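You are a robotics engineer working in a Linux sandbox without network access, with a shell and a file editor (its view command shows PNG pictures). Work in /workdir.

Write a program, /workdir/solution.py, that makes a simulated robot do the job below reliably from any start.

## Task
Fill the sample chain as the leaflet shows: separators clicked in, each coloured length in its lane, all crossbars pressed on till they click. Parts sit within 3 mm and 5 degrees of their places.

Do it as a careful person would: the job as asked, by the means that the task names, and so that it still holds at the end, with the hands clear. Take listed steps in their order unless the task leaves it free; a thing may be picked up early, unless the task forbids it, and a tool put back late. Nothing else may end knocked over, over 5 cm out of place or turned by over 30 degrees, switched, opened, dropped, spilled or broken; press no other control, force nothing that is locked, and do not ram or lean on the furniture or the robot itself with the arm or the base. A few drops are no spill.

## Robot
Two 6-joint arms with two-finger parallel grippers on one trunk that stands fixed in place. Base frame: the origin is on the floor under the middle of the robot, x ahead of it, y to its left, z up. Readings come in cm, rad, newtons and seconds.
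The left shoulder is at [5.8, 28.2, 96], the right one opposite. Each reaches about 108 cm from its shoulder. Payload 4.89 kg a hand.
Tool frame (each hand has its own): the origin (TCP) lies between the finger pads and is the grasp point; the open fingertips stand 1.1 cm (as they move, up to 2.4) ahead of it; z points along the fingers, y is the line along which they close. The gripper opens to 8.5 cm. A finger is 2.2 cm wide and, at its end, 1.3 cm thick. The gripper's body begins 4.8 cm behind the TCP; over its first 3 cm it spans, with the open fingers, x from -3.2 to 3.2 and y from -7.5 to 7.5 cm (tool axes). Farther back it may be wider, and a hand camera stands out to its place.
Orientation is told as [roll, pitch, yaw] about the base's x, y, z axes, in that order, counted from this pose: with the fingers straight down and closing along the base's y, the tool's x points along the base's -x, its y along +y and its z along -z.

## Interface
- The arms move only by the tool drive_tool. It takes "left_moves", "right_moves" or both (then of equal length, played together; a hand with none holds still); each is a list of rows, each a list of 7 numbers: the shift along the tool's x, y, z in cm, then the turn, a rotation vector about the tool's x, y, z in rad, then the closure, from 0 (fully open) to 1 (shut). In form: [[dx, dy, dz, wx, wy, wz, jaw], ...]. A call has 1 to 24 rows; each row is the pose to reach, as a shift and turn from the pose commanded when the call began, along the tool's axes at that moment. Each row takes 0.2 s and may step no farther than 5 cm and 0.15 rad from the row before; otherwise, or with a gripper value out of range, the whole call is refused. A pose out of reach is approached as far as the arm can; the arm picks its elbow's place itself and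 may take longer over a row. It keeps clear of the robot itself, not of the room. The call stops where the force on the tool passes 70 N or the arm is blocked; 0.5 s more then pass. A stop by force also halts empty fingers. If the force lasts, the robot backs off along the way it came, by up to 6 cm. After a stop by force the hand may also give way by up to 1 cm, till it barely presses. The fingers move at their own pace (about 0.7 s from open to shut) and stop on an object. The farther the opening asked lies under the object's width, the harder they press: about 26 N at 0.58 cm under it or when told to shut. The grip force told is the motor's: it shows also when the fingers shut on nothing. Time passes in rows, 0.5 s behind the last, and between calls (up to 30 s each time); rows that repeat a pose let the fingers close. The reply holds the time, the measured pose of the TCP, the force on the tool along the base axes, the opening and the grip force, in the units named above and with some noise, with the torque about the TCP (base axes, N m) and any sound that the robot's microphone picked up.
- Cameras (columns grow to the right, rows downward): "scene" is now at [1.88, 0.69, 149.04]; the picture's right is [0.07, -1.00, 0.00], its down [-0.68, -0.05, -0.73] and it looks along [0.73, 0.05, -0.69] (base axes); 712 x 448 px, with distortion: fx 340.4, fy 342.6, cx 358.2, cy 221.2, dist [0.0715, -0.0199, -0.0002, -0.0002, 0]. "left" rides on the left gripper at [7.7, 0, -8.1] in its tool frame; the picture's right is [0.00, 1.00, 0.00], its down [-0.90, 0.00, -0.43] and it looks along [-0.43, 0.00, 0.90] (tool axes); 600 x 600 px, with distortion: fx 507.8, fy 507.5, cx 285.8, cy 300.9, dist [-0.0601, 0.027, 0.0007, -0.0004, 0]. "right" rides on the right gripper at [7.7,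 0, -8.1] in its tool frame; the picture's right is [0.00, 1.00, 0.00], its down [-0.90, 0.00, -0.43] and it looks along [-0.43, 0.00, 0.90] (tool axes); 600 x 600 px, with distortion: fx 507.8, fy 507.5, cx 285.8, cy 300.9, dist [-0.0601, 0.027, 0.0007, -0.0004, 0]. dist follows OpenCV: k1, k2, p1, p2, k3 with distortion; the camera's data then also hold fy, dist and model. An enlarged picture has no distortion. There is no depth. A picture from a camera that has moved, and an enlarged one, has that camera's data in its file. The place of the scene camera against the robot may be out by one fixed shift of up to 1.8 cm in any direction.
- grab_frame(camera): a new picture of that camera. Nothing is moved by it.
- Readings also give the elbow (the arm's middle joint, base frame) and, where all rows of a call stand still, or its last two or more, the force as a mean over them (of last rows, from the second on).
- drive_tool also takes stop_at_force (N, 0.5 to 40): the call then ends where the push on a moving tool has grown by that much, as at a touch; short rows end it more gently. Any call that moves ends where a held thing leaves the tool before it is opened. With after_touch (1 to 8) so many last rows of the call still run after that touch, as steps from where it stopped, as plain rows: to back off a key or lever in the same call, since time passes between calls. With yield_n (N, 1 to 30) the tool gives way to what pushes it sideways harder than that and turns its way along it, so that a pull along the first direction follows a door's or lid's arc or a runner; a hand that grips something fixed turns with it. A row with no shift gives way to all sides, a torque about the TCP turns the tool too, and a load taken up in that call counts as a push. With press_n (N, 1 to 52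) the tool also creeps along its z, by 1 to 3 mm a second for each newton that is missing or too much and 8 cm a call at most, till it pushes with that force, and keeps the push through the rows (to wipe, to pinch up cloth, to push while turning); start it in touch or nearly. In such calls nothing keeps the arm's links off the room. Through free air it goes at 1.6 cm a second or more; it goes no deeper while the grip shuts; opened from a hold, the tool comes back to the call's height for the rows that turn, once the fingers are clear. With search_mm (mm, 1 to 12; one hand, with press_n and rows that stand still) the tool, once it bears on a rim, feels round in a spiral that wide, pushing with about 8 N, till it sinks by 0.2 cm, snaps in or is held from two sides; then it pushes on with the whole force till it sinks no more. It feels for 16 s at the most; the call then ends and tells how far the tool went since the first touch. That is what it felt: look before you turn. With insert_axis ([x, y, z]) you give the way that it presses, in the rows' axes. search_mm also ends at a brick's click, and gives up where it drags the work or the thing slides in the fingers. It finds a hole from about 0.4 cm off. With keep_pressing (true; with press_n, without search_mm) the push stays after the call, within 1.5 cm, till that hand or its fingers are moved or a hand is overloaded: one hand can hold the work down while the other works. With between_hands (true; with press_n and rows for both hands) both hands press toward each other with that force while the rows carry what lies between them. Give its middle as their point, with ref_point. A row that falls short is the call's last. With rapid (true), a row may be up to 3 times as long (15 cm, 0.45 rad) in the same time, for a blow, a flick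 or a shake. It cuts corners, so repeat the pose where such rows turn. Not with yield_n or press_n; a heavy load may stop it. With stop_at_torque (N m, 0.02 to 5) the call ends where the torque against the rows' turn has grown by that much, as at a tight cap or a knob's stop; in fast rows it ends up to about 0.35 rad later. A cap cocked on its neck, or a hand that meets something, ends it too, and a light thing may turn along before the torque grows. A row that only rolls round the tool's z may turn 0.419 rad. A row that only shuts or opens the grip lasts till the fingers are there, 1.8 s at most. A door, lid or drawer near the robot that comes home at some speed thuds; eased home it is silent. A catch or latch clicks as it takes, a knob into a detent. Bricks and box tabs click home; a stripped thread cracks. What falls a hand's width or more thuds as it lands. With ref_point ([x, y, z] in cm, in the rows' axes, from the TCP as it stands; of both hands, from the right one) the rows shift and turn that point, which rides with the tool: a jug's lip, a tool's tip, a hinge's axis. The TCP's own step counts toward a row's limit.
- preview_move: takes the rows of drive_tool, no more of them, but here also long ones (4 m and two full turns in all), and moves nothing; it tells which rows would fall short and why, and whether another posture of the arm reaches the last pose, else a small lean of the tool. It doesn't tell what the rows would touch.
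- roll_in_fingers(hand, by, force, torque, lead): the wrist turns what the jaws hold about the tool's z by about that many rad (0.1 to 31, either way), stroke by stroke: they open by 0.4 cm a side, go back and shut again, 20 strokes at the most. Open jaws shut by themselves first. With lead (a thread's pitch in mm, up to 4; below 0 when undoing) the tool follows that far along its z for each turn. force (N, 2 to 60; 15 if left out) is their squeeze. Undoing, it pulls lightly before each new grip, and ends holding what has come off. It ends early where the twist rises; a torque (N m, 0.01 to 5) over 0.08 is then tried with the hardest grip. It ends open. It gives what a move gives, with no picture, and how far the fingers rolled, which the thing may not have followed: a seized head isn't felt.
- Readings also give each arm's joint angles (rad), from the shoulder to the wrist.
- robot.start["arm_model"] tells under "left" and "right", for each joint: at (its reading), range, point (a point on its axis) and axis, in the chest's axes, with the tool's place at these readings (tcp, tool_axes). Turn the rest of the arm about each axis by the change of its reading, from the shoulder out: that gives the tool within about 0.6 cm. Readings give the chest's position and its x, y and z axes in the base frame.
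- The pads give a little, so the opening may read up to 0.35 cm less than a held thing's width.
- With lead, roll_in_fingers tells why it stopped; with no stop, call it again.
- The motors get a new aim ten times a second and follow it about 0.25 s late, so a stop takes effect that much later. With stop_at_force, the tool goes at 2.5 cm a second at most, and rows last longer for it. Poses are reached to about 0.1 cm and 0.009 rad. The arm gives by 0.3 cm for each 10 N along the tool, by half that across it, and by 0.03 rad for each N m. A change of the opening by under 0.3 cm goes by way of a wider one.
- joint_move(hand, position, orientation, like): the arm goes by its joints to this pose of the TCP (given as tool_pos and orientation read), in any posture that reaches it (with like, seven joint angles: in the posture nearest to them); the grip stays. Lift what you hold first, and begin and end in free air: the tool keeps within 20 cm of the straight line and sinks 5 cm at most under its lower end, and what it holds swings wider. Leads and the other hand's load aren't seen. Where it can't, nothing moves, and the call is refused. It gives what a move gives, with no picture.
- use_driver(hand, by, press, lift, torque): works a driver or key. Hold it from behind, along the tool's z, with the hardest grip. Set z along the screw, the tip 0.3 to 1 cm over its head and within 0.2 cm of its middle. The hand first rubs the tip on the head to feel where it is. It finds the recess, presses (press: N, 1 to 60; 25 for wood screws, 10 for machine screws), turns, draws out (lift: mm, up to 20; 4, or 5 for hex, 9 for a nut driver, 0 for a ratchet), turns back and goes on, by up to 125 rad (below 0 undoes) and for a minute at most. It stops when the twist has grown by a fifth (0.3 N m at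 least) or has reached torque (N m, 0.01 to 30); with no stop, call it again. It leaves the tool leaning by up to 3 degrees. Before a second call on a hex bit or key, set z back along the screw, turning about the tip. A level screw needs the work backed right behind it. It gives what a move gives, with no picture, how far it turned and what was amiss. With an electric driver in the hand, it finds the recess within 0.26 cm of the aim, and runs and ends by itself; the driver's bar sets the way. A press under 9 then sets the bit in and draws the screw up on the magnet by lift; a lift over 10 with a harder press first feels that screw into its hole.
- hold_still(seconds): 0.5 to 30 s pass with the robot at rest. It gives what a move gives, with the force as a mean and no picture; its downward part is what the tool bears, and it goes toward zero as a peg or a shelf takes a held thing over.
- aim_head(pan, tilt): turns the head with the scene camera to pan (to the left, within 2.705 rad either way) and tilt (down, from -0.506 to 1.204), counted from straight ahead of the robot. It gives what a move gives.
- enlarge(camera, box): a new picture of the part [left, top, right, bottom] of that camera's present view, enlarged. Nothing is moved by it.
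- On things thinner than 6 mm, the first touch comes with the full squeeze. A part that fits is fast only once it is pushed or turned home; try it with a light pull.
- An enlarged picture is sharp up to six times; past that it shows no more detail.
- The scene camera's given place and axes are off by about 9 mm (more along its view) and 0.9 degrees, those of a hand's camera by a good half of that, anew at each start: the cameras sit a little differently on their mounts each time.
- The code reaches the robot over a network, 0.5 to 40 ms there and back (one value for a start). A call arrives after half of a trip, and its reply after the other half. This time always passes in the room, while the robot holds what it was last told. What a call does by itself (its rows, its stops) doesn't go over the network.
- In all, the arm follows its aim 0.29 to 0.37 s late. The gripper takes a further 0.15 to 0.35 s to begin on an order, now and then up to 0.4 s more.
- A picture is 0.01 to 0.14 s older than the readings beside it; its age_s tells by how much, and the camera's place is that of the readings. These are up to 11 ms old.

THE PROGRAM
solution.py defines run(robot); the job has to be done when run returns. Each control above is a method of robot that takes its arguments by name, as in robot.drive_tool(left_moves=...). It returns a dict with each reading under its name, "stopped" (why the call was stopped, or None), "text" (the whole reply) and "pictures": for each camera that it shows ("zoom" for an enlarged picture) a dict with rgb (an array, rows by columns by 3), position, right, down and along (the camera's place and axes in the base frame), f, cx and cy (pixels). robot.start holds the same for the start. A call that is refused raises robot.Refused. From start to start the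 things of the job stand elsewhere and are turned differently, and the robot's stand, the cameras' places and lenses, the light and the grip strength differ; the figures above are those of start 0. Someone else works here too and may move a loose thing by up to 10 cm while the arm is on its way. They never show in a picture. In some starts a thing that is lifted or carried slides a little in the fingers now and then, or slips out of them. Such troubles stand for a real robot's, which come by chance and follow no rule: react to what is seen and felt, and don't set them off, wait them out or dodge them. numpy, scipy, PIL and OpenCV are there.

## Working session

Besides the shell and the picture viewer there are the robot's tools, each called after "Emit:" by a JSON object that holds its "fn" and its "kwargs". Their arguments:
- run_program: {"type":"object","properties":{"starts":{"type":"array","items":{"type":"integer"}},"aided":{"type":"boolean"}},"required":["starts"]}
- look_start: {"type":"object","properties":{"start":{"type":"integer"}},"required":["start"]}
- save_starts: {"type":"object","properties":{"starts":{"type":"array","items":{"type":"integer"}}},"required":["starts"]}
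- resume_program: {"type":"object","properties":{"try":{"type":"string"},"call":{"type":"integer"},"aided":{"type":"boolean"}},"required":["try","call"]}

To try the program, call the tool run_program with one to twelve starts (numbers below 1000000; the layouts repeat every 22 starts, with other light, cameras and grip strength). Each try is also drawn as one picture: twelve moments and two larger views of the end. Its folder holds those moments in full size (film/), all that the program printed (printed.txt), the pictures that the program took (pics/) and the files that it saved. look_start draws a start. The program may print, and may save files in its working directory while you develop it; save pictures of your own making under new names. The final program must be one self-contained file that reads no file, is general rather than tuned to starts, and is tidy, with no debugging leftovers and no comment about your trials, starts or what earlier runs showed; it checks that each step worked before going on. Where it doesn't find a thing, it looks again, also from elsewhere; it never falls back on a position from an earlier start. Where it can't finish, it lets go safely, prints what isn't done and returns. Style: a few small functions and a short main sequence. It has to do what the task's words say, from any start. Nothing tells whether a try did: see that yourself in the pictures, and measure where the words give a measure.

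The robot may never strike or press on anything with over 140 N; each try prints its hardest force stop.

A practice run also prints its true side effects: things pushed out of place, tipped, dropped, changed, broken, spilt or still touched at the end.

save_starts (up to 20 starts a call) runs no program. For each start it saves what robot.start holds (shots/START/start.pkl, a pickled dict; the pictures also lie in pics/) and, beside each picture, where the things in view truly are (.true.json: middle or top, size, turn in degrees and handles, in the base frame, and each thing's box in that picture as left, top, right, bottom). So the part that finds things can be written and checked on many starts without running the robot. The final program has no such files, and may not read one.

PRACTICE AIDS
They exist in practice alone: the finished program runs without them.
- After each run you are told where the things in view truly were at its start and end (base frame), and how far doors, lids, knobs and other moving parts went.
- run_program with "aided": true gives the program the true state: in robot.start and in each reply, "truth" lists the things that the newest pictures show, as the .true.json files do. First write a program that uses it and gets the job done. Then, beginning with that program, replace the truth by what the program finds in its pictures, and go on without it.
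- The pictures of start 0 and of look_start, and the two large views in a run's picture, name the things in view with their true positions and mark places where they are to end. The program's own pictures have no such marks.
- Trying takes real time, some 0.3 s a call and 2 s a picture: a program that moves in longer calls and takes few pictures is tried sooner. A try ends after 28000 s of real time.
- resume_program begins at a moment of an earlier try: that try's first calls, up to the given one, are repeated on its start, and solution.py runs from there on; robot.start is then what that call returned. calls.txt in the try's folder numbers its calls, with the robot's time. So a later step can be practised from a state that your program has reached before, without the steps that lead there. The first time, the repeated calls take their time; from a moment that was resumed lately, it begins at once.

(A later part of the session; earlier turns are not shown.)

```bash
cd /workdir; cat src/a_core.py src/b_things.py src/c_pictures.py src/d_arms.py
```

```text
"""Fill the sample chain: six separators, four coloured lengths, five crossbars.

Lengths are in cm. All poses are 4 x 4 matrices in the chain's frame: origin on the bench
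under the chain's middle, x across the chain (away from the robot), y along it, z up.
"""
import contextlib
import functools
import itertools
from collections import namedtuple
from dataclasses import dataclass

import cv2
import numpy as np
from scipy.optimize import least_squares
from scipy.spatial.distance import cdist
from scipy.spatial.transform import Rotation

X, Y, Z = np.eye(3)
BENCH_HEIGHT = 74.0
FINGERS_DOWN = np.diag([-1.0, 1.0, -1.0, 1.0])
FULL_OPENING = 8.5
SAFE_Z = 6.5

FLOOR_Z, WALL_Z = 1.6, 5.0
LINKS = (-11.2, -5.6, 0.0, 5.6, 11.2)
SCREWS = np.array([[sx * x, sy * y, z] for x, y, z in ((6.9, 11.2, 2.5), (6.8, 17.3, 1.5))
                   for sx in (-1, 1) for sy in (-1, 1)])


class Failed(Exception):
    """A step did not work."""


# ---------------------------------------------------------------- geometry

def unit(v):
    return np.asarray(v, float) / (np.linalg.norm(v, axis=-1, keepdims=True) + 1e-12)


def dot(a, b):
    return np.sum(a * b, axis=-1)


def pose(place=(0, 0, 0), axes=np.eye(3)):
    result = np.zeros(np.broadcast_shapes(np.shape(place)[:-1], np.shape(axes)[:-2]) + (4, 4))
    result[..., :3, :3], result[..., :3, 3], result[..., 3, 3] = axes, place, 1
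    return result


def slide(direction, by=1.0):
    return pose(np.multiply.outer(by, direction))


def spin(axis, by=1.0):
    return pose(axes=Rotation.from_rotvec(np.multiply.outer(by, axis)).as_matrix())


def step(six):
    """The pose of a shift and a rotation vector."""
    return slide(six[:3]) @ spin(six[3:])


def step_of(p):
    return np.r_[p[:3, 3], Rotation.from_matrix(p[:3, :3]).as_rotvec()]


def angle_between(a, b):
    return np.arccos(np.clip((np.sum(a[..., :3, :3] * b[..., :3, :3], axis=(-1, -2)) - 1) / 2, -1, 1))


inverse = np.linalg.inv


def apply(p, points):
    """The points moved by a pose, or by each of many poses."""
    return np.asarray(points, float) @ np.swapaxes(p[..., :3, :3], -1, -2) + (p[:, None] if p.ndim > 2 else p)[..., :3, 3]


def lifted(p, by):
    return slide(Z, by) @ p


def span(low, high, spacing):
    return np.linspace(low, high, int(np.ceil(abs(high - low) / spacing - 1e-6)) + 1)


def lattice(*values):
    return np.stack(np.meshgrid(*values, indexing="ij"), -1).reshape(-1, len(values)).astype(float)


def plane(xs, ys, z):
    return lattice(xs, ys, [z]).reshape(len(xs), len(ys), 3)


CAMERA = slide([7.7, 0.0, -8.1]) @ spin(Y, -0.447) @ spin(Z, np.pi / 2)
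EITHER_WAY = spin(Z, [0, np.pi])


# ---------------------------------------------------------------- the things on the bench

def boxes(*sizes):
    """Boxes given as (middle x, middle y, length in x, length in y, bottom, top)."""
    return np.array([[[x - a / 2, y - b / 2, low], [x + a / 2, y + b / 2, high]] for x, y, a, b, low, high in sizes])


def skin(shape, spacing):
    """Points all over the boxes' faces."""
    grids = [(lattice(*(span(a, b, spacing) for a, b in box.T)), box) for box in shape]
    return np.vstack([grid[np.isclose(grid[:, None], box).any((1, 2))] for grid, box in grids])


@dataclass(eq=False)
class Kind:
    """The form and colour of a thing. Its first boxes make its body; a part has depths at which it is gripped."""
    name: str
    colour: str
    shape: np.ndarray
    depths: tuple = ()
    round: bool = False
    body: int = 1

    @property
    def size(self):
        return np.ptp(self.shape[:self.body], axis=(0, 1))

    @property
    def middle(self):
        return self.shape[:self.body, 0].min(0) + self.size / 2

    @property
    def rest(self):
        """The height of its origin when it stands on the bench."""
        return -self.shape[:, 0, 2].min()

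    def points(self):
        return skin(self.shape, 0.4)

    def core(self):
        """Points well within its body."""
        return self.middle + self.size * lattice(*(span(-0.35, 0.35, 0.5 / s) for s in self.size))

    def edges(self):
        """Points on the edges of its body, each with its direction and its two faces' normals."""
        found = []
        for box, a, first, second in itertools.product(self.shape[:self.body], range(3), (-1, 1), (-1, 1)):
            half, (along, b, c) = np.ptp(box, axis=0) / 2, np.roll(np.eye(3), -a, axis=0)
            for share in span(-1, 1, max(0.06, 0.15 / half[a]))[1:-1]:
                found.append((box.mean(0) + half * (share * along + first * b + second * c), along, first * b, second * c))
        return np.swapaxes(found, 0, 1)


@dataclass(eq=False)
class Thing:
    kind: Kind
    at: np.ndarray
    measured: bool = False
    dragged: int = 0
    pinched: float = 0.0

    @property
    def place(self):
        return self.at[:3, 3]

    @property
    def middle(self):
        return apply(self.at, self.kind.middle)

    @property
    def points(self):
        return apply(self.at, self.kind.points)

    @property
    def width(self):
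        """What the fingers have between them if it is in the tool's frame: a pinched bit, or else its whole size."""
        return self.pinched or round(self.kind.size[abs(self.at[1, :3]).argmax()], 1)

    def lies_like(self, other):
        return self.kind is other.kind and cdist(self.points[::7], other.points).min(1).max() < 0.5


CHAIN = Kind("chain", "dark", boxes(*[(x, 0, 0.8, length, 1.0, top) for x in (-5.4, 5.4)
                                      for length, top in ((30, WALL_Z), (31.2, 4.75), (32, 4.2))],
                                    *[(0, link, 10, 2.4, 1.0, FLOOR_Z) for link in LINKS]))
PLATE = Kind("plate", "metal", boxes((0, 0, 15.8, 36.8, 0, 1.0), *[(x, y, 0.9, 0.9, 1.0, z) for x, y, z in SCREWS],
                                    *[(x, y, 2.2, 2.4, 1.0, 2.0) for x, y, z in SCREWS[:4]]))
BACKDROP = Kind("leaflet and bins", "pale", boxes((48, 0, 29, 54, 0, 3), (49, 0, 27, 54, 3, 8), (50, 0, 24, 150, 0, 12),
                                                  (50, 0, 24, 54, 12, 17), (52, 0, 20, 54, 17, 34)))
SOCKETS = lattice([-4.5, 0, 4.5], [-2.8, 2.8], [3.3])
STAND = Kind("stand", "blue", boxes((0, 0, 14, 11, -0.6, 0), *[(x, y, 1.3, 2.4, 0, 0.6) for x, y, _ in SOCKETS]))
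TRAY = Kind("tray", "yellow", boxes((0, 0, 22.4, 10, -0.4, 0), *[(0, y, 22.4, 0.8, 0, 1.4) for y in (-3.2, 3.2)]))
RACK = Kind("rack", "yellow", boxes((0, 0, 24.4, 14.4, -0.4, 0), *[(x, 0, 2.2, 14.4, 0, 1.7) for x in (-11.1, 11.1)]))
SEPARATOR = Kind("separator", "pale", boxes((0, 0, 0.4, 2.0, -2.5, 0), (0, 0, 0.7, 2.2, -2.7, -2.5),
                                            (0, 0, 0.4, 1.4, -3.2, -2.7)),
                 (1.6, 1.2, 0.9, 0.7, 0.55, 0.46, 0.41, 0.35, 0.27), body=3)
BAR = Kind("crossbar", "dark", boxes((0, 0, 11.6, 2.0, -0.6, 0), *[(x, 0, 0.36, 1.4, -1.3, -0.6) for x in (-4.8, 4.8)]),
           (0.9, 0.75, 0.6, 0.5, 0.4))

SLOTS = [slide([x, y, 4.3]) for y in (-5.6, 5.6) for x in (2.6, 0, -2.6)]
NOTCHES = [slide([0, link, WALL_Z]) for link in (-5.6, 5.6, 0.0, 11.2, -11.2)]
LANES = {Kind(f"{colour} length", colour, boxes((0, 0, 34, 2 * r, -r, r)), (r + 0.55, r + 0.35, r + 0.2, r + 0.1), round=True):
         slide([x, 0, FLOOR_Z + r]) @ spin(Z, np.pi / 2)
         for colour, r, x in (("blue", 0.6, -1.3), ("grey", 0.7, 1.3), ("orange", 0.8, -3.9), ("green", 0.6, 3.9))}
SEATS = [(SEPARATOR, slot) for slot in SLOTS] + list(LANES.items()) + [(BAR, notch) for notch in NOTCHES]
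FIXED = [Thing(kind, np.eye(4)) for kind in (CHAIN, PLATE)]


def upper_face(thing):
    """The frame, within the thing's own, of the face of its body that looks up, and the body's half size in it."""
    turns = np.vstack([spin(Y, np.arange(4) * np.pi / 2), spin(X, [-np.pi / 2, np.pi / 2])])
    turn = turns[(thing.at @ turns)[:, 2, 2].argmax()]
    half = abs(thing.kind.size @ turn[:3, :3]) / 2
    return slide(thing.kind.middle) @ turn @ slide(Z, half[2]), half


def upright(thing):
    return thing.at[2, 2] > 0.7


def on_edge(thing):
    return thing.kind is BAR and abs(thing.at[2, 1]) > 0.65


def in_chain(thing):
    return (abs(thing.points[:, :2]) < [6.0, 17.5]).all(1).any()


def in_lane(length):
    off = length.place - LANES[length.kind][:3, 3]
    return (abs(off) < [0.9, 8.0, 0.45]).all() and abs(length.at[1, 0]) > 0.99


def fingertip(opening):
    """How far the fingertips stand ahead of the TCP."""
    return np.sqrt(5.75 ** 2 - (opening / 2 - 0.57) ** 2) - 3.33


@functools.cache
def hand(opening):
    """The gripper as a kind of thing, in the tool's frame."""
    tip, half = fingertip(opening), opening / 2
    fingers = [(0, side * (half + 0.65), 2.2, 1.3, tip - 3.9, tip) for side in (-1, 1)]
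    knuckles = [(0, side * (half + 2.55), 2.6, 2.5, tip - 4.5, tip - min(2.45 + opening / 4, 3.25)) for side in (-1, 1)]
    links = [(0, side * (half + 1.55), 3.6, 3.1, tip - 6.0, tip - 3.7) for side in (-1, 1)]
    links += [(0, side * (4.3 + opening / 6.25), 4, 4, -7.5, -3.4) for side in (-1, 1)]
    body = [(0, 0, 6.4, 9, -7.5, -4.8), (-0.8, 0, 9.4, 9, -12, -7.5), (7.8, 0, 4.2, 2.8, -12, -7.4)]
    kind = Kind("hand", "dark", boxes(*fingers, *knuckles, *links, *body))
    kind.points = np.vstack([skin(kind.shape[:2], 0.45), skin(kind.shape[2:6], 0.9), skin(kind.shape[6:] + [[-0.4], [0.4]], 1.2)])
    return kind


class Relief:
    """The height of whatever stands on the bench, cell by cell."""

    CELL, CORNER = 0.1, np.array([-20.0, -72.0])

    def __init__(self, things):
        self.heights, self.widened = np.zeros((640, 1440), np.float32), {}
        for thing in things:
            for box in thing.kind.shape:
                self.add(box, thing.at, thing.kind.round)

    def add(self, box, at, rounded):
        cells = np.ix_(*(np.arange(c.min(), c.max() + 1) for c in self.cells(apply(at, lattice(*box.T)))))
        along_x, along_y, upward, origin = inverse(at)[:3].T[..., None, None]
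        ground = origin + sum(way * (corner + self.CELL * c) for way, corner, c in zip((along_x, along_y), self.CORNER, cells))
        crossings = (box[..., None, None] - ground) / (upward + 1e-9)
        bottom, top = crossings.min(0).max(0), crossings.max(0).min(0)
        sunk = box[1, 1] - np.sqrt(np.maximum(box[1, 1] ** 2 - ground[1] ** 2, 0)) if rounded else 0
        self.heights[cells] = np.maximum(self.heights[cells], (top - sunk) * (bottom < top))

    def cells(self, points):
        return tuple(np.clip((points[..., k] - self.CORNER[k]) / self.CELL + 0.5, 0, size - 1).astype(int)
                     for k, size in enumerate(self.heights.shape))

    def gap(self, points, margin):
        """How far the points stay above everything within the margin of them; with a margin, the backdrop counts too."""
        size = 2 * int(round(margin / self.CELL)) + 1
        if size not in self.widened:
            heights = np.maximum(self.heights, KEEP_OUT.heights) if margin else self.heights
            self.widened[size] = cv2.dilate(heights, np.ones((size, size), np.uint8))
        return (points[..., 2] - self.widened[size][self.cells(points)]).min(-1)


KEEP_OUT = Relief([Thing(BACKDROP, np.eye(4))])


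# ---------------------------------------------------------------- pictures

HUES = {"orange": (20, 11), "yellow": (46, 14), "green": (120, 40), "blue": (218, 25)}


def ramp(values, zero, one):
    return np.clip((values - zero) / (one - zero), 0, 1).astype(np.float32)


def likeness(picture, colour):
    """1 where the picture has this colour, 0 where it hasn't."""
    hue, saturation, value = cv2.split(cv2.cvtColor(picture, cv2.COLOR_RGB2HSV))
    if colour in HUES:
        middle, width = HUES[colour]
        return ramp(abs(hue - middle), width * 1.2, width * 0.8) * ramp(saturation, 0.3, 0.45) * ramp(value, 0.1, 0.2)
    plain = ramp(saturation * value, 0.24, 0.14)
    if colour == "dark":
        return plain * ramp(value, 0.62, 0.46)
    return plain * ramp(value, 0.08, 0.2) * (ramp(value, 0.8, 0.66) if colour == "grey" else 1)


class View:
    """An undistorted picture with the pose of its camera, and the hand if that shows in it."""

    def __init__(self, picture, eye, own=()):
        rgb = np.float32(picture["rgb"])
        self.grey = rgb.mean(2)
        self.colours = cv2.GaussianBlur(rgb, (0, 0), 0.8) / (np.percentile(rgb.max(2), 80) * eye.tint)
        self.f, self.centre = picture["f"], np.array([picture["cx"], picture["cy"]])
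        axes = np.column_stack([picture["right"], picture["down"], picture["along"]])
        self.told = pose(picture["position"], Rotation.from_matrix(axes).as_matrix())
        self.eye, self.own, self.likenesses = eye, list(own), {}

    @property
    def pose(self):
        return inverse(self.eye.chain) @ self.told @ self.eye.mount

    def project(self, points):
        q = apply(inverse(self.pose), points)
        return q[..., :2] / np.maximum(q[..., 2:], 1e-3) * self.f + self.centre

    def scale(self, points):
        """Pixels per cm at these points."""
        return self.f / np.linalg.norm(points - self.pose[:3, 3], axis=-1)

    def sample(self, image, points, outside=0.0):
        uv = self.project(points).astype(np.float32)
        flat = uv.reshape(-1, 2)
        flat = np.resize(flat, (-(-len(flat) // 512), 512, 2))
        got = cv2.remap(image, flat, None, cv2.INTER_LINEAR, borderValue=(outside,) * 4)
        count = uv.size // 2
        return got.reshape((-1,) + image.shape[2:])[:count].reshape(uv.shape[:-1] + image.shape[2:])

    def likeness(self, colour):
        if colour not in self.likenesses:
            self.likenesses[colour] = likeness(self.colours, colour)
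        return self.likenesses[colour]

    def clear_of(self, things, points, colour=None):
        """1 where the picture shows neither the hand, nor things of that colour, nor any that may hide the points."""
        mask, back = np.ones_like(self.grey), inverse(self.pose)
        for thing in [*things, *self.own]:
            sight = apply(inverse(thing.at), np.vstack([points, self.pose[:3, 3]]))
            for box in thing.kind.shape:
                behind = (sight < box[0]).all(0).any() or (sight > box[1]).all(0).any()
                corners = apply(thing.at, lattice(*(box + np.array([[-1], [1]]) * (0 if thing.kind.round else 0.2)).T))
                if apply(back, corners)[:, 2].min() > 1 and (thing.kind.colour == colour or not behind):
                    cv2.fillConvexPoly(mask, cv2.convexHull(np.int32(np.rint(self.project(corners)))), 0)
        return mask


class Eye:
    """A camera, with what has been learnt about its mount, its colour cast and the chain's place."""

    def __init__(self, robot, name, chain):
        self.robot, self.name, self.chain, self.mount = robot, name, chain, np.eye(4)
        self.lens, self.tint = robot.start["pictures"][name], np.ones(3, np.float32)

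    def picture(self, told=None, points=None, own=()):
        """The whole view, or the part that holds the points (seen from the camera pose told)."""
< truncated lines 370-407 >
...max() > 0:
        cell = np.unravel_index(best.argmax(), best.shape)
        at = slide(grid[cell]) @ spin(Z, float(yaws[cell]))
        yield float(best[cell]), at
        best[(abs(apply(inverse(at), grid)[..., :2]) < half + [1.5, 1.0]).all(-1)] = 0


def ground_plan(view, place):
    """Points of the bench round that place, and the picture's brightness at them."""
    grid = place + plane(span(-22, 22, 0.1), span(-22, 22, 0.1), 1.2)
    return grid, view.sample(view.colours.mean(2), grid, 1.0) + 0.1


def changes(view, place, before, explained):
    """Yield where a separator may have come since the earlier ground plan of this view, each with its score."""
    (grid, now), near = ground_plan(view, place), np.ones((3, 3), np.uint8)
    now *= 128 / np.float32(cv2.medianBlur(np.uint8(np.clip(128.5 * now / before, 32, 255)), 71))
    change = ramp(np.maximum(now - cv2.dilate(before, near), cv2.erode(before, near) - now), 0.03, 0.09)
    mask = view.sample(view.clear_of(explained, place + lattice([-40, 40], [-40, 40], [-1])), grid) * (grid[..., 0] > -15)
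    score = cv2.GaussianBlur(change * cv2.erode(mask, near, iterations=4), (0, 0), 10)
    while score.max() > 0:
        cell = np.unravel_index(score.argmax(), score.shape)
        yield 2 * float(score[cell]), slide(grid[cell] - SEPARATOR.middle)
        score[np.linalg.norm(grid - grid[cell], axis=-1) < 3.0] = 0


def outline(kind, camera):
    """Points on the edges that the camera sees (all in the thing's frame), their normals, and which are contour."""
    if kind.round:
        length, radius, _ = kind.shape[0, 1]
        facing = unit(camera * [0, 1, 1])
        across = np.cross(facing, X)
        sides = lattice(span(-length, length, 0.5), [-radius, radius], [0])
        ends = lattice([-length, length], span(-0.25, 0.25, 0.05) * radius, [radius])
        ends[:, 2] *= np.sign(length - np.sign(ends[:, 0]) * camera[0])
        points = np.vstack([sides, ends]) @ [X, across, facing]
        tangents = np.repeat([X, across], [len(sides), len(ends)], axis=0)
        outward, faces = points * [0, 1, 1], np.ones(len(points))
        outward[len(sides):] = points[len(sides):] * X
    else:
        points, tangents, first, second = kind.edges
        outward, faces = first + second, sum(dot(face, camera - points) > 0 for face in (first, second))
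    normals = unit(np.cross(tangents, points - camera))
    normals *= np.sign(dot(normals, outward))[:, None]
    return points[faces > 0], normals[faces > 0], faces[faces > 0] == 1


def edges_near(thing, view, reach, mask):
    """For each point of the outline: how far outward the picture has an edge, and how clear that is."""
    points, normals, contour = outline(thing.kind, apply(inverse(thing.at), view.pose[:3, 3]))
    used = (view.sample(mask, apply(thing.at, points)) > 0.9) & (contour | (reach < 0.25))
    points, normals, contour = points[used], normals[used], contour[used]
    if not used.any():
        return points, normals, np.zeros(0), np.zeros(0), np.zeros(0)
    offsets = np.linspace(-reach, reach, 31)
    pixel = max(1.2 / float(view.scale(thing.place)), reach / 20)

    def along(image, by):
        return view.sample(image, apply(thing.at, points[:, None] + (offsets[:, None] + by) * normals[:, None]))

    strength = np.linalg.norm(along(view.colours, pixel) - along(view.colours, -pixel), axis=-1)
    strength *= along(mask, 2 * pixel) * along(mask, -2 * pixel)
    if thing.kind.colour != "pale":
        inner, outer = (along(view.likeness(thing.kind.colour), side * pixel) for side in (-2.5, 2.5))
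        least = 0.5 if thing.kind.colour == "grey" else 0.2
        strength *= np.where(contour[:, None], np.clip(inner - outer, least, 1), inner * outer)
    best = (strength * np.exp(-(offsets / reach) ** 2)).argmax(1)
    peak = strength * (abs(np.arange(31) - best[:, None]) <= 2)
    trust = np.where(normals @ thing.at[2, :3] < -0.25, 0.2, 1)
    return points, normals, peak ** 2 @ offsets / (dot(peak, peak) + 1e-9), ramp(peak.max(1), 0.02, 0.12), trust


def coloured_share(thing, views, masks):
    """How much of the thing's place in the pictures has its colour; one picture may be left out for its glare."""
    core = apply(thing.at, thing.kind.core)
    shown = np.array([view.sample(mask, core) for view, mask in zip(views, masks)])
    alike = shown * [view.sample(view.likeness(thing.kind.colour), core) for view in views]
    return np.max((alike.sum() - np.r_[0, alike.sum(1)]) / (shown.sum() - np.r_[0, shown.sum(1)] + 1))


def fit(thing, views, freedom, reach=1.0, others=()):
    """Move the thing till its outline lies on edges in the pictures; returns the share that does.

    The columns of freedom are the steps, in the thing's frame, by which it may well be off.
    """
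    start = thing.at
    masks = [view.clear_of(others, thing.points * [1, 1, 0] + Z * thing.points[:, 2].max()) for view in views]
    finest = max(0.12, 2.5 / min(float(view.scale(thing.place)) for view in views))
    for reach in np.maximum(reach * np.array([1, 1, 0.6, 0.35, 0.22, 0.15, 0]), finest):
        found = [edges_near(thing, view, reach, mask) for view, mask in zip(views, masks)]
        points, normals, gaps, clear, trust = map(np.concatenate, zip(*found))
        rows, change = np.hstack([normals, np.cross(points, normals)]), np.zeros(6)
        prior = reach ** 2 * inverse(freedom @ freedom.T)
        for _ in range(5):
            weighted = rows.T * clear * trust / (1 + (4 * (gaps - rows @ change) / reach) ** 2)
            change = np.linalg.solve(weighted @ rows + prior, weighted @ gaps - prior @ step_of(inverse(start) @ thing.at))
        thing.at = thing.at @ step(change)
    support = (clear * trust) @ (abs(gaps - rows @ change) < finest / 2) / max(trust.sum(), 30)
    return float(support * ramp(coloured_share(thing, views, masks), 0.4, 0.8))


# ---------------------------------------------------------------- arms

def aimed(target, distance, heading, slant, roll=0.0):
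    """The tool pose whose camera faces the target along the heading, slanted from straight down."""
    camera = slide(target) @ spin(Z, heading) @ spin(Y, -slant) @ FINGERS_DOWN @ spin(Z, np.pi / 2 + roll)
    return camera @ slide(Z, -distance) @ inverse(CAMERA)


def backed(tool, by):
    """The tool drawn back from a grip: as nearly upward as the fingers' plane allows."""
    return slide(unit(Z - tool[2, 1] * tool[:3, 1]), by) @ tool


class Arm:
    """One arm with its gripper and its camera."""

    OFFSET, WRIST, HAND, REACH = 13.4, 10.0, 24.2, 80.8

    def __init__(self, robot, name, chain, readings, tried):
        self.robot, self.name, self.readings, self.tried = robot, name, readings, tried
        self.side = 1 if name == "left" else -1
        self.eye = Eye(robot, name, chain)
        self.opening, self.load = FULL_OPENING, None
        self.foot = np.add(robot.start["chest position"], [6.0, 42.0 * self.side, 0.0])

    def reading(self, key):
        return np.array(self.readings[f"{self.name}_{key}"], float)

    @property
    def pose(self):
        turned = pose(self.reading("tool_pos"), Rotation.from_euler("xyz", self.reading("orientation")).as_matrix())
        return inverse(self.eye.chain) @ turned @ FINGERS_DOWN

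    @property
    def base(self):
        return apply(inverse(self.eye.chain), self.foot)

    def wrist(self, place, z):
        """How far the arm is stretched, and the tool's x axis at zero roll of the wrist."""
        centre = place - self.HAND * z - self.base
        aside = np.arcsin(np.minimum(1.0, self.OFFSET / np.hypot(centre[..., 0], centre[..., 1])))
        heading = np.arctan2(centre[..., 1], centre[..., 0]) + self.side * aside
        ahead = np.stack([np.cos(heading), np.sin(heading), 0 * heading], -1)
        link = unit(np.cross(z, np.cross(Z, ahead)))
        joint = centre - self.WRIST * link
        return np.hypot(dot(joint, ahead), joint[..., 2]), -link

    def posture(self, tool):
        stretch, x = self.wrist(tool[..., :3, 3], tool[..., :3, 2])
        return stretch, np.arctan2(dot(x, tool[..., :3, 1]), dot(x, tool[..., :3, 0]))

    def strain(self, tool):
        """How awkward the pose is for the arm; inf if it is out of reach."""
        stretch, roll = self.posture(tool)
        lean = np.arccos(np.clip(-tool[..., 2, 2], -1, 1))
        cost = 3 * lean ** 2 + 0.15 * np.maximum(stretch - self.REACH + 4, 0) + 0.03 * roll ** 2
        return np.where((stretch > 35) & (stretch < self.REACH) & (abs(roll) < 2.9) & (lean < 1.2), cost, np.inf)

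    def between(self, a, b, share):
        """The pose on the way from a to b, with the wrist kept within its range."""
        place = a[:3, 3] + share * (b[:3, 3] - a[:3, 3])
        if angle_between(a, b) < 0.5 and abs(self.posture(a)[1] - self.posture(b)[1]) < 1.5:
            return pose(place, (a @ spin(step_of(inverse(a) @ b)[3:], share))[:3, :3])
        z = unit(a[:3, 2] + share * (b[:3, 2] - a[:3, 2]))
        roll = (1 - share) * self.posture(a)[1] + share * self.posture(b)[1]
        x = apply(spin(z, -roll), self.wrist(place, z)[1])
        return pose(place, np.column_stack([x, np.cross(z, x), z]))

    def path(self, a, b, pace):
        """Poses from a to b in steps that a row may take."""
        least = max(np.linalg.norm(b[:3, 3] - a[:3, 3]) / pace, angle_between(a, b) / 0.12, 1)
        for count in itertools.count(int(np.ceil(least))):
            poses = np.array([self.between(a, b, k / count) for k in range(count + 1)])
            if angle_between(poses[1:], poses[:-1]).max() < 0.12:
                return list(poses[1:])

    def drive(self, poses, **options):
        """Play the poses as rows; returns why the arm stopped, if it did."""
        start = inverse(self.pose)
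        rows = [[*step_of(start @ p).tolist(), 1 - self.opening / FULL_OPENING] for p in poses]
        self.readings.update(heard=None)
        try:
            self.readings.update(self.robot.drive_tool(**{f"{self.name}_moves": rows}, **options))
        except self.robot.Refused as refusal:
            raise Failed(f"a move was refused: {refusal}") from None
        lost = self.load and ("left the tool" in (self.readings["stopped"] or "") or not self.holds(self.load))
        if lost and not self.clicked:
            name, self.load = self.load.kind.name, None
            raise Failed(f"the {name} slipped out")
        return self.readings["stopped"]

    @property
    def clicked(self):
        return "snap" in str(self.readings["heard"])

    def holds(self, load):
        return -0.5 < self.reading("grip_width") - load.width < 0.2 and self.reading("grip_force") > 2.5

    def take(self, kind, at, pinched=0.0):
        """Note that the part at that pose, or else a pinched bit of it, sits midway between the fingers."""
        held = inverse(self.pose) @ at
        self.load = Thing(kind, slide(Y, 0 if pinched else -apply(held, kind.middle)[1]) @ held, pinched=pinched)

    def grip(self, kind, at, gently=False, pinched=0.0):
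        """Shut the fingers on the part; gently where the pads get so little of it that they would ride over it."""
        part = Thing(kind, inverse(self.pose) @ at, pinched=pinched)
        self.set_fingers(part.width - 0.28 if gently else 0.0)
        if gently and self.reading("grip_force") < 5.5:
            self.set_fingers(part.width - 0.48)
        if not self.holds(part):
            raise Failed(f"the fingers missed the {kind.name}")
        self.take(kind, at, pinched)

    def reluctance(self, tools):
        """The cost of doing once more what has come to nothing at these places."""
        return 3.0 * sum(np.linalg.norm(tools[:, :2, 3] - place[:2], axis=1) < 1.0 for place in self.tried)

    def move(self, *goals, pace=4.0, **options):
        """Go through the goals in turn; returns why the arm stopped, if it did."""
        poses = [self.pose]
        for goal in goals:
            poses += self.path(poses[-1], goal, pace)
        for chunk in np.array_split(np.array(poses[1:]), -(-(len(poses) - 1) // 20)):
            if self.drive(chunk, **options):
                return self.readings["stopped"]
        return None

    def short_of(self, goal):
        return np.linalg.norm(self.pose[:3, 3] - goal[:3, 3])

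    def settle(self, goal):
        """Take out what a long move leaves over."""
        for _ in range(3):
            if self.short_of(goal) > 0.035 or angle_between(self.pose, goal) > 0.006:
                self.move(goal)

    def reach_to(self, goal, slack=0.1):
        """Go there gently; nothing may be in the way before the last bit."""
        if self.move(goal, pace=0.5, stop_at_force=4) and self.short_of(goal) > slack:
            raise Failed("something is in the hand's way")

    def set_fingers(self, opening):
        self.opening = opening
        self.drive([self.pose] * 2)

    def raised(self, tool):
        """The pose, lifted as far as hand and load need to pass over everything."""
        points = hand(self.load.width if self.load else self.opening).points
        points = np.vstack([points, self.load.points]) if self.load else points
        return lifted(tool, max(0.0, SAFE_Z - apply(tool, points)[:, 2].min()))

    def rise(self):
        start = lifted(self.pose, 2.0) if self.load else backed(self.pose, 2.0)
        self.move(start, self.raised(start), pace=1.2)

    def go(self, goal):
        """Travel to the goal, or to right above it if it lies low."""
        start = self.raised(self.pose)
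        way = [self.raised(p) for p in self.path(start, self.raised(goal), 3.6)]
        if self.move(start, *way, way[-1]) or self.short_of(way[-1]) > 2.0:
            raise Failed(f"the {self.name} arm did not get there")

    def park(self):
        rest = inverse(self.eye.chain) @ slide(self.foot + [42, 20 * self.side, 8]) @ FINGERS_DOWN
        if self.short_of(rest) > 2.0:
            self.go(rest)

    def look(self, points=None):
        own = Thing(hand(round(float(self.reading("grip_width")), 1)), self.pose)
        return self.eye.picture(self.eye.chain @ self.pose @ CAMERA, points, [own])

    def look_at(self, target, sight, distance, relief, width=40):
        """A picture of the target from as near that direction as the arm can come."""
        self.opening = FULL_OPENING
        tools = aimed(target, distance, *lattice(span(0, 6.0, 0.26), span(0, 0.9, 0.15), span(0, 5.8, 0.52)).T)
        cost = (8 * np.linalg.norm((tools @ CAMERA)[:, :3, 2] - sight, axis=1) + self.strain(tools)
                + 0.4 * abs(self.posture(tools)[1] - self.posture(self.pose)[1]))
        for tool in tools[np.argsort(cost)[:np.isfinite(cost).sum()]]:
            if relief.gap(apply(tool, hand(FULL_OPENING).points), 1.5) > 2.0:
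                self.go(tool)
                return self.look(target + lattice(*[(-width / 2, width / 2)] * 2, [0]))
        raise Failed(f"the {self.name} camera can't see that place")
```

```bash
cd /workdir; sed -n 78,125p src/c_pictures.py; cat src/e_chain.py src/f_parts.py
```

```text
        self.robot, self.name, self.chain, self.mount = robot, name, chain, np.eye(4)
        self.lens, self.tint = robot.start["pictures"][name], np.ones(3, np.float32)

    def picture(self, told=None, points=None, own=()):
        """The whole view, or the part that holds the points (seen from the camera pose told)."""
        size = np.array(self.lens["rgb"].shape[1::-1], float)
        low, high = np.zeros(2), size
        if points is not None:
            q = apply(inverse(inverse(self.chain) @ told @ self.mount), points)
            uv = q[:, :2] / np.maximum(q[:, 2:], 1.0) * self.lens["f"] + [self.lens["cx"], self.lens["cy"]]
            half = size / 2 * np.clip((np.ptp(uv, axis=0) / size).max(), 1 / 6, 1)
            middle = np.clip((uv.min(0) + uv.max(0)) / 2, half, size - half)
            low, high = middle - half, middle + half
        reply = self.robot.enlarge(camera=self.name, box=[int(round(c)) for c in (*low, *high)])
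        return View(reply["pictures"]["zoom"], self, own)

    def balance(self, view):
        """Take the colour cast from the bare bench."""
        bench = view.colours[(view.likeness("pale") > 0.9) & (view.colours.max(2) > 0.75)]
        tint = np.median(bench, axis=0) * self.tint if len(bench) else self.tint
        self.tint = tint / tint.max()


def locate(kind, views, height, known, area):
    """Yield the likeliest flat-lying poses of such a thing at that height, each with its score up to 1."""
    half = kind.size[:2] / 2
    cell = 0.3 if half[1] < 2 else 0.5
    rim = int(np.hypot(*half + 1.5) / cell)
    grid = plane(*(np.arange(a - rim * cell, b + rim * cell, cell) for a, b in area), height)
    masks = [view.clear_of(known, lattice(*area, [height + 0.1]), kind.colour) for view in views]
    seen = sum(view.sample(mask, grid) for view, mask in zip(views, masks))
    alike = sum(view.sample(mask * view.likeness(kind.colour), grid) for view, mask in zip(views, masks))
    alike, unlike = np.array([alike, seen - alike]) / np.maximum(seen, 1)
    offsets, grid = plane(*[np.arange(-rim, rim + 1) * cell] * 2, 0), grid[rim:-rim, rim:-rim]
    best, yaws = np.zeros((2, *grid.shape[:2]), np.float32)
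    for yaw in np.arange(0, np.pi, min(0.08, 0.5 / half[0])):
        outside = (abs(apply(spin(Z, -yaw), offsets)[..., :2]) - half).max(-1)
        inner, around = ramp(outside, 0, -cell), np.float32((outside > 0.5) & (outside < 1.3))
        score = (cv2.matchTemplate(alike, inner / inner.sum() - around / around.sum(), cv2.TM_CCORR)
                 - cv2.matchTemplate(unlike, inner / inner.sum() / 2, cv2.TM_CCORR))
        yaws[score > best] = yaw
        best = np.maximum(best, score)
    while best.max() > 0:
        cell = np.unravel_index(best.argmax(), best.shape)
        at = slide(grid[cell]) @ spin(Z, float(yaws[cell]))
        yield float(best[cell]), at
        best[(abs(apply(inverse(at), grid)[..., :2]) < half + [1.5, 1.0]).all(-1)] = 0



# ---------------------------------------------------------------- finding the chain

def chain_offset(view, reach, angles):
    """The shift and turn on the bench that lay the chain's black ladder on the picture."""
    walls = lattice([-5.4, 5.4], span(-14, 14, 1.4), [2.0, 3.2, 4.3])
    rungs = lattice(span(-4, 4, 1), LINKS, [FLOOR_Z])
    gaps = lattice(span(-2, 4, 1), [-14, -8.4, -2.8, 2.8, 8.4, 14], [1.0])
    around = np.vstack([lattice([-9.5, 11], span(-15, 15, 1.5), [0]), lattice(span(-6, 6, 1.5), [-18, 18], [1])])
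    dark = cv2.GaussianBlur(view.likeness("dark"), (0, 0), 0.25 * float(view.scale(np.zeros(3))))
    best = np.zeros(3)
    for spacing, width, turns in ((max(0.4, reach / 30), reach, angles), (0.2, 1.0, span(-0.04, 0.04, 0.02))):
        shifts = best * [1, 1, 0] + lattice(span(-width, width, spacing), span(-width, width, spacing), [0])
        tried = []
        for angle in best[2] + np.asarray(turns):
            score = sum(weight * view.sample(dark, shifts[:, None] + apply(spin(Z, angle), part), 0.3).mean(1)
                        for weight, part in ((1, walls), (0.7, rungs), (-0.8, gaps), (-0.6, around)))
            tried.append((score.max(), *shifts[score.argmax(), :2], angle))
        top, *best = max(tried)
        best = np.array(best)
    return top, slide(best * [1, 1, 0]) @ spin(Z, best[2])


def find_screw(view, near, reach):
    """The pixel of the hexagon socket of the screw near that point, or None."""
    cell, rim = 0.04, 10
    offsets = np.arange(-int(reach / cell) - rim, int(reach / cell) + rim + 1) * cell
    points = near + plane(offsets, offsets, 0)
    patch = view.sample(view.grey, points)
    radius = np.hypot(*np.mgrid[-rim:rim + 1, -rim:rim + 1]) * cell
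    head, mask = cv2.GaussianBlur(np.float32(radius > 0.2), (0, 0), 1), np.float32(radius < 0.35)
    kernel = (head - head[mask > 0].mean()) * mask
    contrast = cv2.matchTemplate(patch, kernel / (kernel ** 2).sum(), cv2.TM_CCORR)
    match = np.nan_to_num(cv2.matchTemplate(patch, head, cv2.TM_CCOEFF_NORMED, mask=mask), posinf=0, neginf=0)
    match *= np.clip(contrast / 40, 0, 1)
    i, j = np.add(np.unravel_index(match[1:-1, 1:-1].argmax(), np.subtract(match.shape, 2)), 1)
    if match[i, j] < 0.75:
        return None
    peak = [(a - c) / (2 * (a - 2 * b + c) - 1e-9) for a, b, c in (match[i - 1:i + 2, j], match[i, j - 1:j + 2])]
    return view.project(points[i + rim, j + rim] + cell * np.clip([*peak, 0], -1, 1))


def sightings(view, offset, reach):
    found = [(view, screw, find_screw(view, apply(offset, screw), reach)) for screw in SCREWS]
    return [item for item in found if item[2] is not None]


def adjust(eye, seen, chain_doubt, mount_doubt):
    """Fit the camera's mount and the chain's place to the screws seen; returns their errors."""
    chain, mount = eye.chain, step_of(eye.mount)

    def errors(x):
        eye.mount, eye.chain = step(x[:6]), chain @ step([*x[6:9], 0, 0, x[9]])
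        misses = [(view.project(screw) - uv) / view.scale(screw) for view, screw, uv in seen]
        return np.r_[0.02 * x[:6] / mount_doubt, 0.02 * x[6:] / chain_doubt, np.ravel(misses)]

    x = least_squares(errors, np.r_[mount, np.zeros(4)], loss="soft_l1", f_scale=0.04).x
    return np.linalg.norm(errors(x)[10:].reshape(-1, 2), axis=1)


def calibrate(arm):
    """Look at the chain's screws from all round, which gives the camera's mount and the chain's place."""
    doubts = np.array([5, 5, 2, 0.3]), np.array([0.8, 0.8, 0.8, 0.01, 0.01, 0.01])
    views, seen = [], []
    for distance, heading, slant in ((36, 1.6, 0.1), (30, 2.5, -0.35), (29, 1.6, 0.6), (33, 0, 0.55),
                                     (30, -1.5, 0.65), (31, -1.0, 0.2)):
        tools = slide(unit(arm.base * [1, 1, 0]), span(0, 15, 1)) @ aimed(2 * Z, distance, arm.side * heading, slant)
        for tool in tools[np.isfinite(arm.strain(tools))][:1]:
            arm.go(tool)
            views.append(arm.look())
            arm.eye.balance(views[-1])
            _, offset = chain_offset(views[-1], 3.0 if seen else 6.0, [0.0] if seen else span(-0.15, 0.15, 0.05))
            if not seen:
                arm.eye.chain, offset = arm.eye.chain @ offset, np.eye(4)
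            seen += sightings(views[-1], offset, 0.8)
            adjust(arm.eye, seen, *doubts)
    for reach in (0.4, 0.2):
        seen = [item for view in views for item in sightings(view, np.eye(4), reach)]
        misses = adjust(arm.eye, seen, *doubts)
    if len(seen) < 14 or np.median(misses) > 0.08:
        raise Failed("the chain's screws were not found")


def calibrate_head(view, chain):
    """Fit the scene camera's mount to the chain's place as the hands have found it."""
    eye = view.eye
    seen = sightings(view, chain_offset(view, 2.0, [0.0])[1], 0.8)
    eye.mount, eye.chain = inverse(view.told) @ chain @ inverse(eye.chain) @ view.told @ eye.mount, chain
    if len(seen) >= 4:
        adjust(eye, seen, np.full(4, 1e-3), np.array([1, 1, 1.5, 0.015, 0.015, 0.015]))


# ---------------------------------------------------------------- measuring things

FREE = np.diag([2, 2, 2, 0.05, 0.3, 0.3])
TUMBLED = np.diag([1, 1, 1, 0.4, 0.4, 0.4])
IN_HAND = np.diag([0.5, 0.1, 0.3, 0.002, 0.1, 0.005])


def level(at):
    """The freedom of a thing at that pose to slide and turn on what it lies on."""
    return np.kron(np.eye(2), at[:3, :3].T) @ np.diag([2, 2, 0.01, 0.001, 0.001, 0.3])


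def best_fit(kind, guesses, views, freedom, others, reach=1.0):
    """The support and pose of the best fit from these poses."""
    things = [Thing(kind, at) for at in guesses]
    supports = [fit(thing, views, freedom, reach, others) for thing in things]
    return max(supports), things[np.argmax(supports)].at


def on_ray(at, view, height):
    """The pose moved along the camera's line of sight to that height."""
    ray = at[:3, 3] - view.pose[:3, 3]
    return slide(ray, (height - at[2, 3]) / ray[2]) @ at


def grooves(at, view):
    """How strongly the three grooves of a crossbar's top show on this face."""
    face = view.sample(view.grey, apply(at, plane(span(-3.6, 3.6, 0.1), span(-0.66, 0.66, 0.02), 0)), np.nan)
    ridges = face - cv2.blur(face, (9, 1))
    return float(np.std(np.median(np.nan_to_num(ridges / (face + 10)), axis=0)))


def levelled(at):
    """The pose turned about its x axis till its y axis is level and its z axis looks up."""
    across = unit(np.cross(Z, at[:3, 0]))
    return pose(at[:3, 3], np.column_stack([at[:3, 0], across, np.cross(at[:3, 0], across)]))


def footing(kind):
    """The part's skin, a little shrunk so that what only stands beside it doesn't count."""
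    return kind.middle + (kind.points - kind.middle) * [0.97, 0.3 if kind.round else 0.88, 0.97]


def rested(part, relief):
    """The pose in which the part would come to rest if it were let down where it is."""
    face = upper_face(part)[0]
    top = part.at @ face
    pitch, roll = lattice(span(-0.36, 0.36, 0.012), [0] if part.kind.round else span(-0.45, 0.45, 0.09)).T
    poses = slide(top[:3, 3]) @ spin(Z, np.arctan2(top[1, 0], top[0, 0])) @ spin(Y, pitch) @ spin(X, roll) @ inverse(face)
    gaps = relief.gap(apply(poses, footing(part.kind)), 0)
    best = np.argmax(gaps - 0.01 * part.kind.size.max() * abs(pitch) - 0.05 * abs(roll))
    return lifted(poses[best], -gaps[best])


def grounded(part, support, views, others):
    """The part's support and pose, resting on known things if the pictures allow that; none if it is inside the chain."""
    low = rested(part, Relief(others))
    low_support, low = best_fit(part.kind, [low], views, level(low), others, 0.4)
    alike = abs(low[2, 3] - part.place[2]) < 0.7 and not on_edge(part)
    laid = [thing for thing in others if thing.kind.round and in_lane(thing)]
    solid, slack = (FIXED, 0.5) if part.kind.round else (FIXED + laid, 0.85)
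    support *= Relief(solid).gap(apply(part.at, footing(part.kind)), 0) > -slack
    return (low_support, low) if low_support > support - 0.15 * alike else (support, part.at)


def right_way_up(at, views):
    """A crossbar's pose, turned over if its upper face shows no grooves."""
    upright, turned = sorted((at, at @ slide(Z, -0.6) @ spin(X, np.pi)), key=lambda p: -p[2, 2])
    plain = np.median([grooves(upright, view) for view in views]) < 0.0045
    return turned if upright[2, 2] > 0.7 and plain else upright


def measure_long(kind, near, flat, views, others):
    """Fit a crossbar or a length at any height and slope."""
    heights, slope = ((0.8, 2.2, 3.8, 5.6), 0.1) if kind.round else ((1.1, 2.2, 3.5, 4.9), 0.2)
    guesses = [on_ray(flat, views[0], z) @ spin(Y, pitch) for z in heights for pitch in (0, -slope, slope)]
    if kind is BAR:
        guesses += [on_ray(flat, views[0], z) @ spin(X, roll) for z in (1.2, 2.3) for roll in (-1.15, 1.15)]
        if near[2, 3] > WALL_Z - 0.5:
            guesses += [near @ slide([0, y, 0.5]) @ spin(X, roll) for y in (-1.3, 0, 1.3) for roll in span(-1.6, 1.6, 0.8)]
    support, at = best_fit(kind, [near, *guesses], views, FREE, others)
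    support, at = grounded(Thing(kind, levelled(at) if kind.round else right_way_up(at, views)), support, views, others)
    lane = LANES.get(kind)
    if kind.round and (abs(near - lane)[:2, 3] < [3, 15]).all():
        laid = best_fit(kind, slide(Y, [0, flat[1, 3], at[1, 3]]) @ lane, views, level(lane), others, 0.6)
        return laid if laid[0] > support - 0.15 else (support, at)
    return support, at


@functools.cache
def tumbles():
    """Every way up of a separator, in steps of some 13 degrees, with its middle at the origin."""
    heading, tilt = np.transpose([(heading, tilt) for tilt in np.arange(15) * np.pi / 14
                                  for heading in span(0, 2 * np.pi, 0.23 / (np.sin(tilt) + 0.01))[1:]])
    turns = (spin(Z, heading) @ spin(Y, tilt))[:, None] @ spin(Z, np.arange(12) * np.pi / 12)
    return turns.reshape(-1, 4, 4) @ slide(-SEPARATOR.middle)


def evidence(view, place, slack):
    """What speaks, pixel by pixel, for an edge across each of eight directions, a shaded face and a lit face."""
    scale = float(view.scale(place))
    size = 2 * max(1, round(0.06 * scale)) + 1
    plain = np.float32(cv2.medianBlur(np.uint8(view.grey), size) / np.percentile(view.grey, 80))
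    fine, coarse = ([cv2.Sobel(cv2.GaussianBlur(plain, (0, 0), blur), -1, *order, scale=1 / 8)
                     for order in ((1, 0), (0, 1))] for blur in (0.6, size - 1))
    sharp, angle = np.hypot(*fine) - np.hypot(*coarse), np.arctan2(*fine[::-1])
    disc = cv2.getStructuringElement(cv2.MORPH_ELLIPSE, (2 * round(slack * scale) + 1,) * 2)
    edges = [cv2.dilate(ramp(sharp, 0.003, 0.015) * np.cos(angle - k * np.pi / 8) ** 12, disc) - 0.45 for k in range(8)]
    smooth = cv2.erode(ramp(sharp, 0.04, 0.01), np.ones((size, size), np.uint8)) * view.likeness("pale")
    return np.array(edges + [smooth * ramp(view.colours.max(2), least, least + 0.2) - 1 for least in (0.05, 0.35)])


def unhidden(view, place, others):
    return view.clear_of(others, [place + 0.5 * unit((view.pose[:3, 3] - place) * [1, 1, 0])], SEPARATOR.colour)


def marks(poses, view):
    """Yield for a separator in each pose the pixels on its edges and faces, and each one's layer of evidence."""
    across, heights = span(-0.7, 0.7, 0.35), span(-2.1, -0.3, 0.36)
    blade = np.vstack([lattice([-0.2, 0.2], across, heights), lattice([0], [-1, 1], heights), lattice([0], across, [0])])
    normals = np.sign(blade + Z) * (abs(blade) == [0.2, 1.0, 0.0])
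    points, tangents, first, second = SEPARATOR.edges[:, ::2]
    for batch in np.array_split(poses, len(poses) // 300 + 1):
        camera, pixels = apply(inverse(batch), view.pose[None, :3, 3]), view.project(apply(batch, np.vstack([points, blade])))
        du, dv = np.moveaxis(view.project(apply(batch, points + 0.1 * tangents)) - pixels[:, :len(points)], -1, 0)
        layers = np.hstack([np.rint(np.arctan2(du, -dv) * 8 / np.pi) % 8, 8 + (batch[:, 2, :3] @ normals.T > 0.5)])
        shown = np.hstack([np.maximum(dot(first, camera - points), dot(second, camera - points)) > 0,
                           dot(normals, unit(camera - blade)) > 0.35])
        yield from ((uv[keep], layer[keep].astype(int)) for uv, layer, keep in zip(pixels, layers, shown))


def votes(poses, shifts, view, others):
    """Yield for each pose how well the picture roughly agrees with a separator in it, after each of the shifts."""
    place, reach, rim = apply(poses[0], SEPARATOR.middle), 36, 20
    origin, zoom = view.project(place), 7 / float(view.scale(place))
    warp = np.c_[zoom * np.eye(2), reach + rim - zoom * origin]
    layers = [cv2.warpAffine(cv2.GaussianBlur(layer, (0, 0), 0.4 / zoom), warp, (2 * (reach + rim) + 1,) * 2)
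              for layer in evidence(view, place, 0.14) * unhidden(view, place, others)]
    windows = np.lib.stride_tricks.sliding_window_view(np.int8(np.multiply(layers, 60)), (2 * reach + 1,) * 2, (1, 2))
    offsets = np.int32(np.clip(np.rint(zoom * (view.project(place + shifts) - origin)), -reach, reach) + reach)
    offsets = offsets @ [1, 2 * reach + 1]
    for pixels, layer in marks(poses, view):
        u, v = np.int32(np.rint(zoom * (pixels - origin)) + rim).T
        yield windows[layer, v, u].sum(0, dtype=np.int16).take(offsets)


def agreement(separators, view, others):
    """Yield for each separator how well the picture agrees with it in detail."""
    layers = evidence(view, separators[0].middle, 0.05)
    for thing, (pixels, layer) in zip(separators, marks(np.array([thing.at for thing in separators]), view)):
        u, v = np.clip(np.int32(np.rint(pixels)), 0, np.subtract(view.grey.shape[::-1], 1)).T
        yield layers[layer, v, u] @ unhidden(view, thing.middle, others)[v, u]


def separator_guesses(place, views, others):
    """The separators over that place of the bench that agree best with the pictures, no two alike."""
    poses = slide(place * [1, 1, 0] + 2 * Z) @ tumbles()
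    shifts = lattice(span(-2.6, 2.6, 0.2), span(-2.6, 2.6, 0.2), span(-1.8, 3.0, 0.2))
    totals = map(sum, zip(*(votes(poses, shifts, view, others) for view in views)))
    scores, best = np.transpose([(total.max(), total.argmax()) for total in totals])
    guesses = []
    for at in (slide(shifts[best]) @ poses)[np.argsort(-scores)[:200]]:
        if not any(np.linalg.norm(at[:3, 3] - guess.place) < 0.7 and angle_between(guess.at, at @ EITHER_WAY).min() < 0.4
                   for guess in guesses):
            guesses.append(Thing(SEPARATOR, at))
    return guesses[:10]


def measure_separator(place, views, others):
    """Fit a separator that lies, stands or leans any way up; it has to rest on something."""
    guesses = separator_guesses(place, views, others)
    for guess in guesses:
        fit(guess, views, TUMBLED, 0.4, others)
    poses = np.array([guess.at for guess in guesses])
    gaps = Relief(others).gap(apply(poses, footing(SEPARATOR))[:, :, None], 0)
    resting = (gaps.min(1) < 0.45) & (np.mean(gaps < -0.3, axis=1) < 0.3)
    supports = resting * np.sum([list(agreement(guesses, view, others)) for view in views], axis=0) / 54
    gap = gaps[supports.argmax()].min()
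    return supports.max(), lifted(poses[supports.argmax()], -gap * (abs(gap) < 0.25))


def measure(thing, views, others):
    """The support and pose of a thing near its known place, from a view from above and slanting ones."""
    kind, near = thing.kind, thing.at
    if kind is SEPARATOR:
        return measure_separator(thing.middle, views, others)
    _, flat = next(locate(kind, views[:1], near[2, 3], others, [(c - 7, c + 7) for c in thing.place[:2]]), (0, near))
    if kind.depths:
        return measure_long(kind, near, flat, views, others)
    return best_fit(kind, [near, flat], views, level(flat), others)
```

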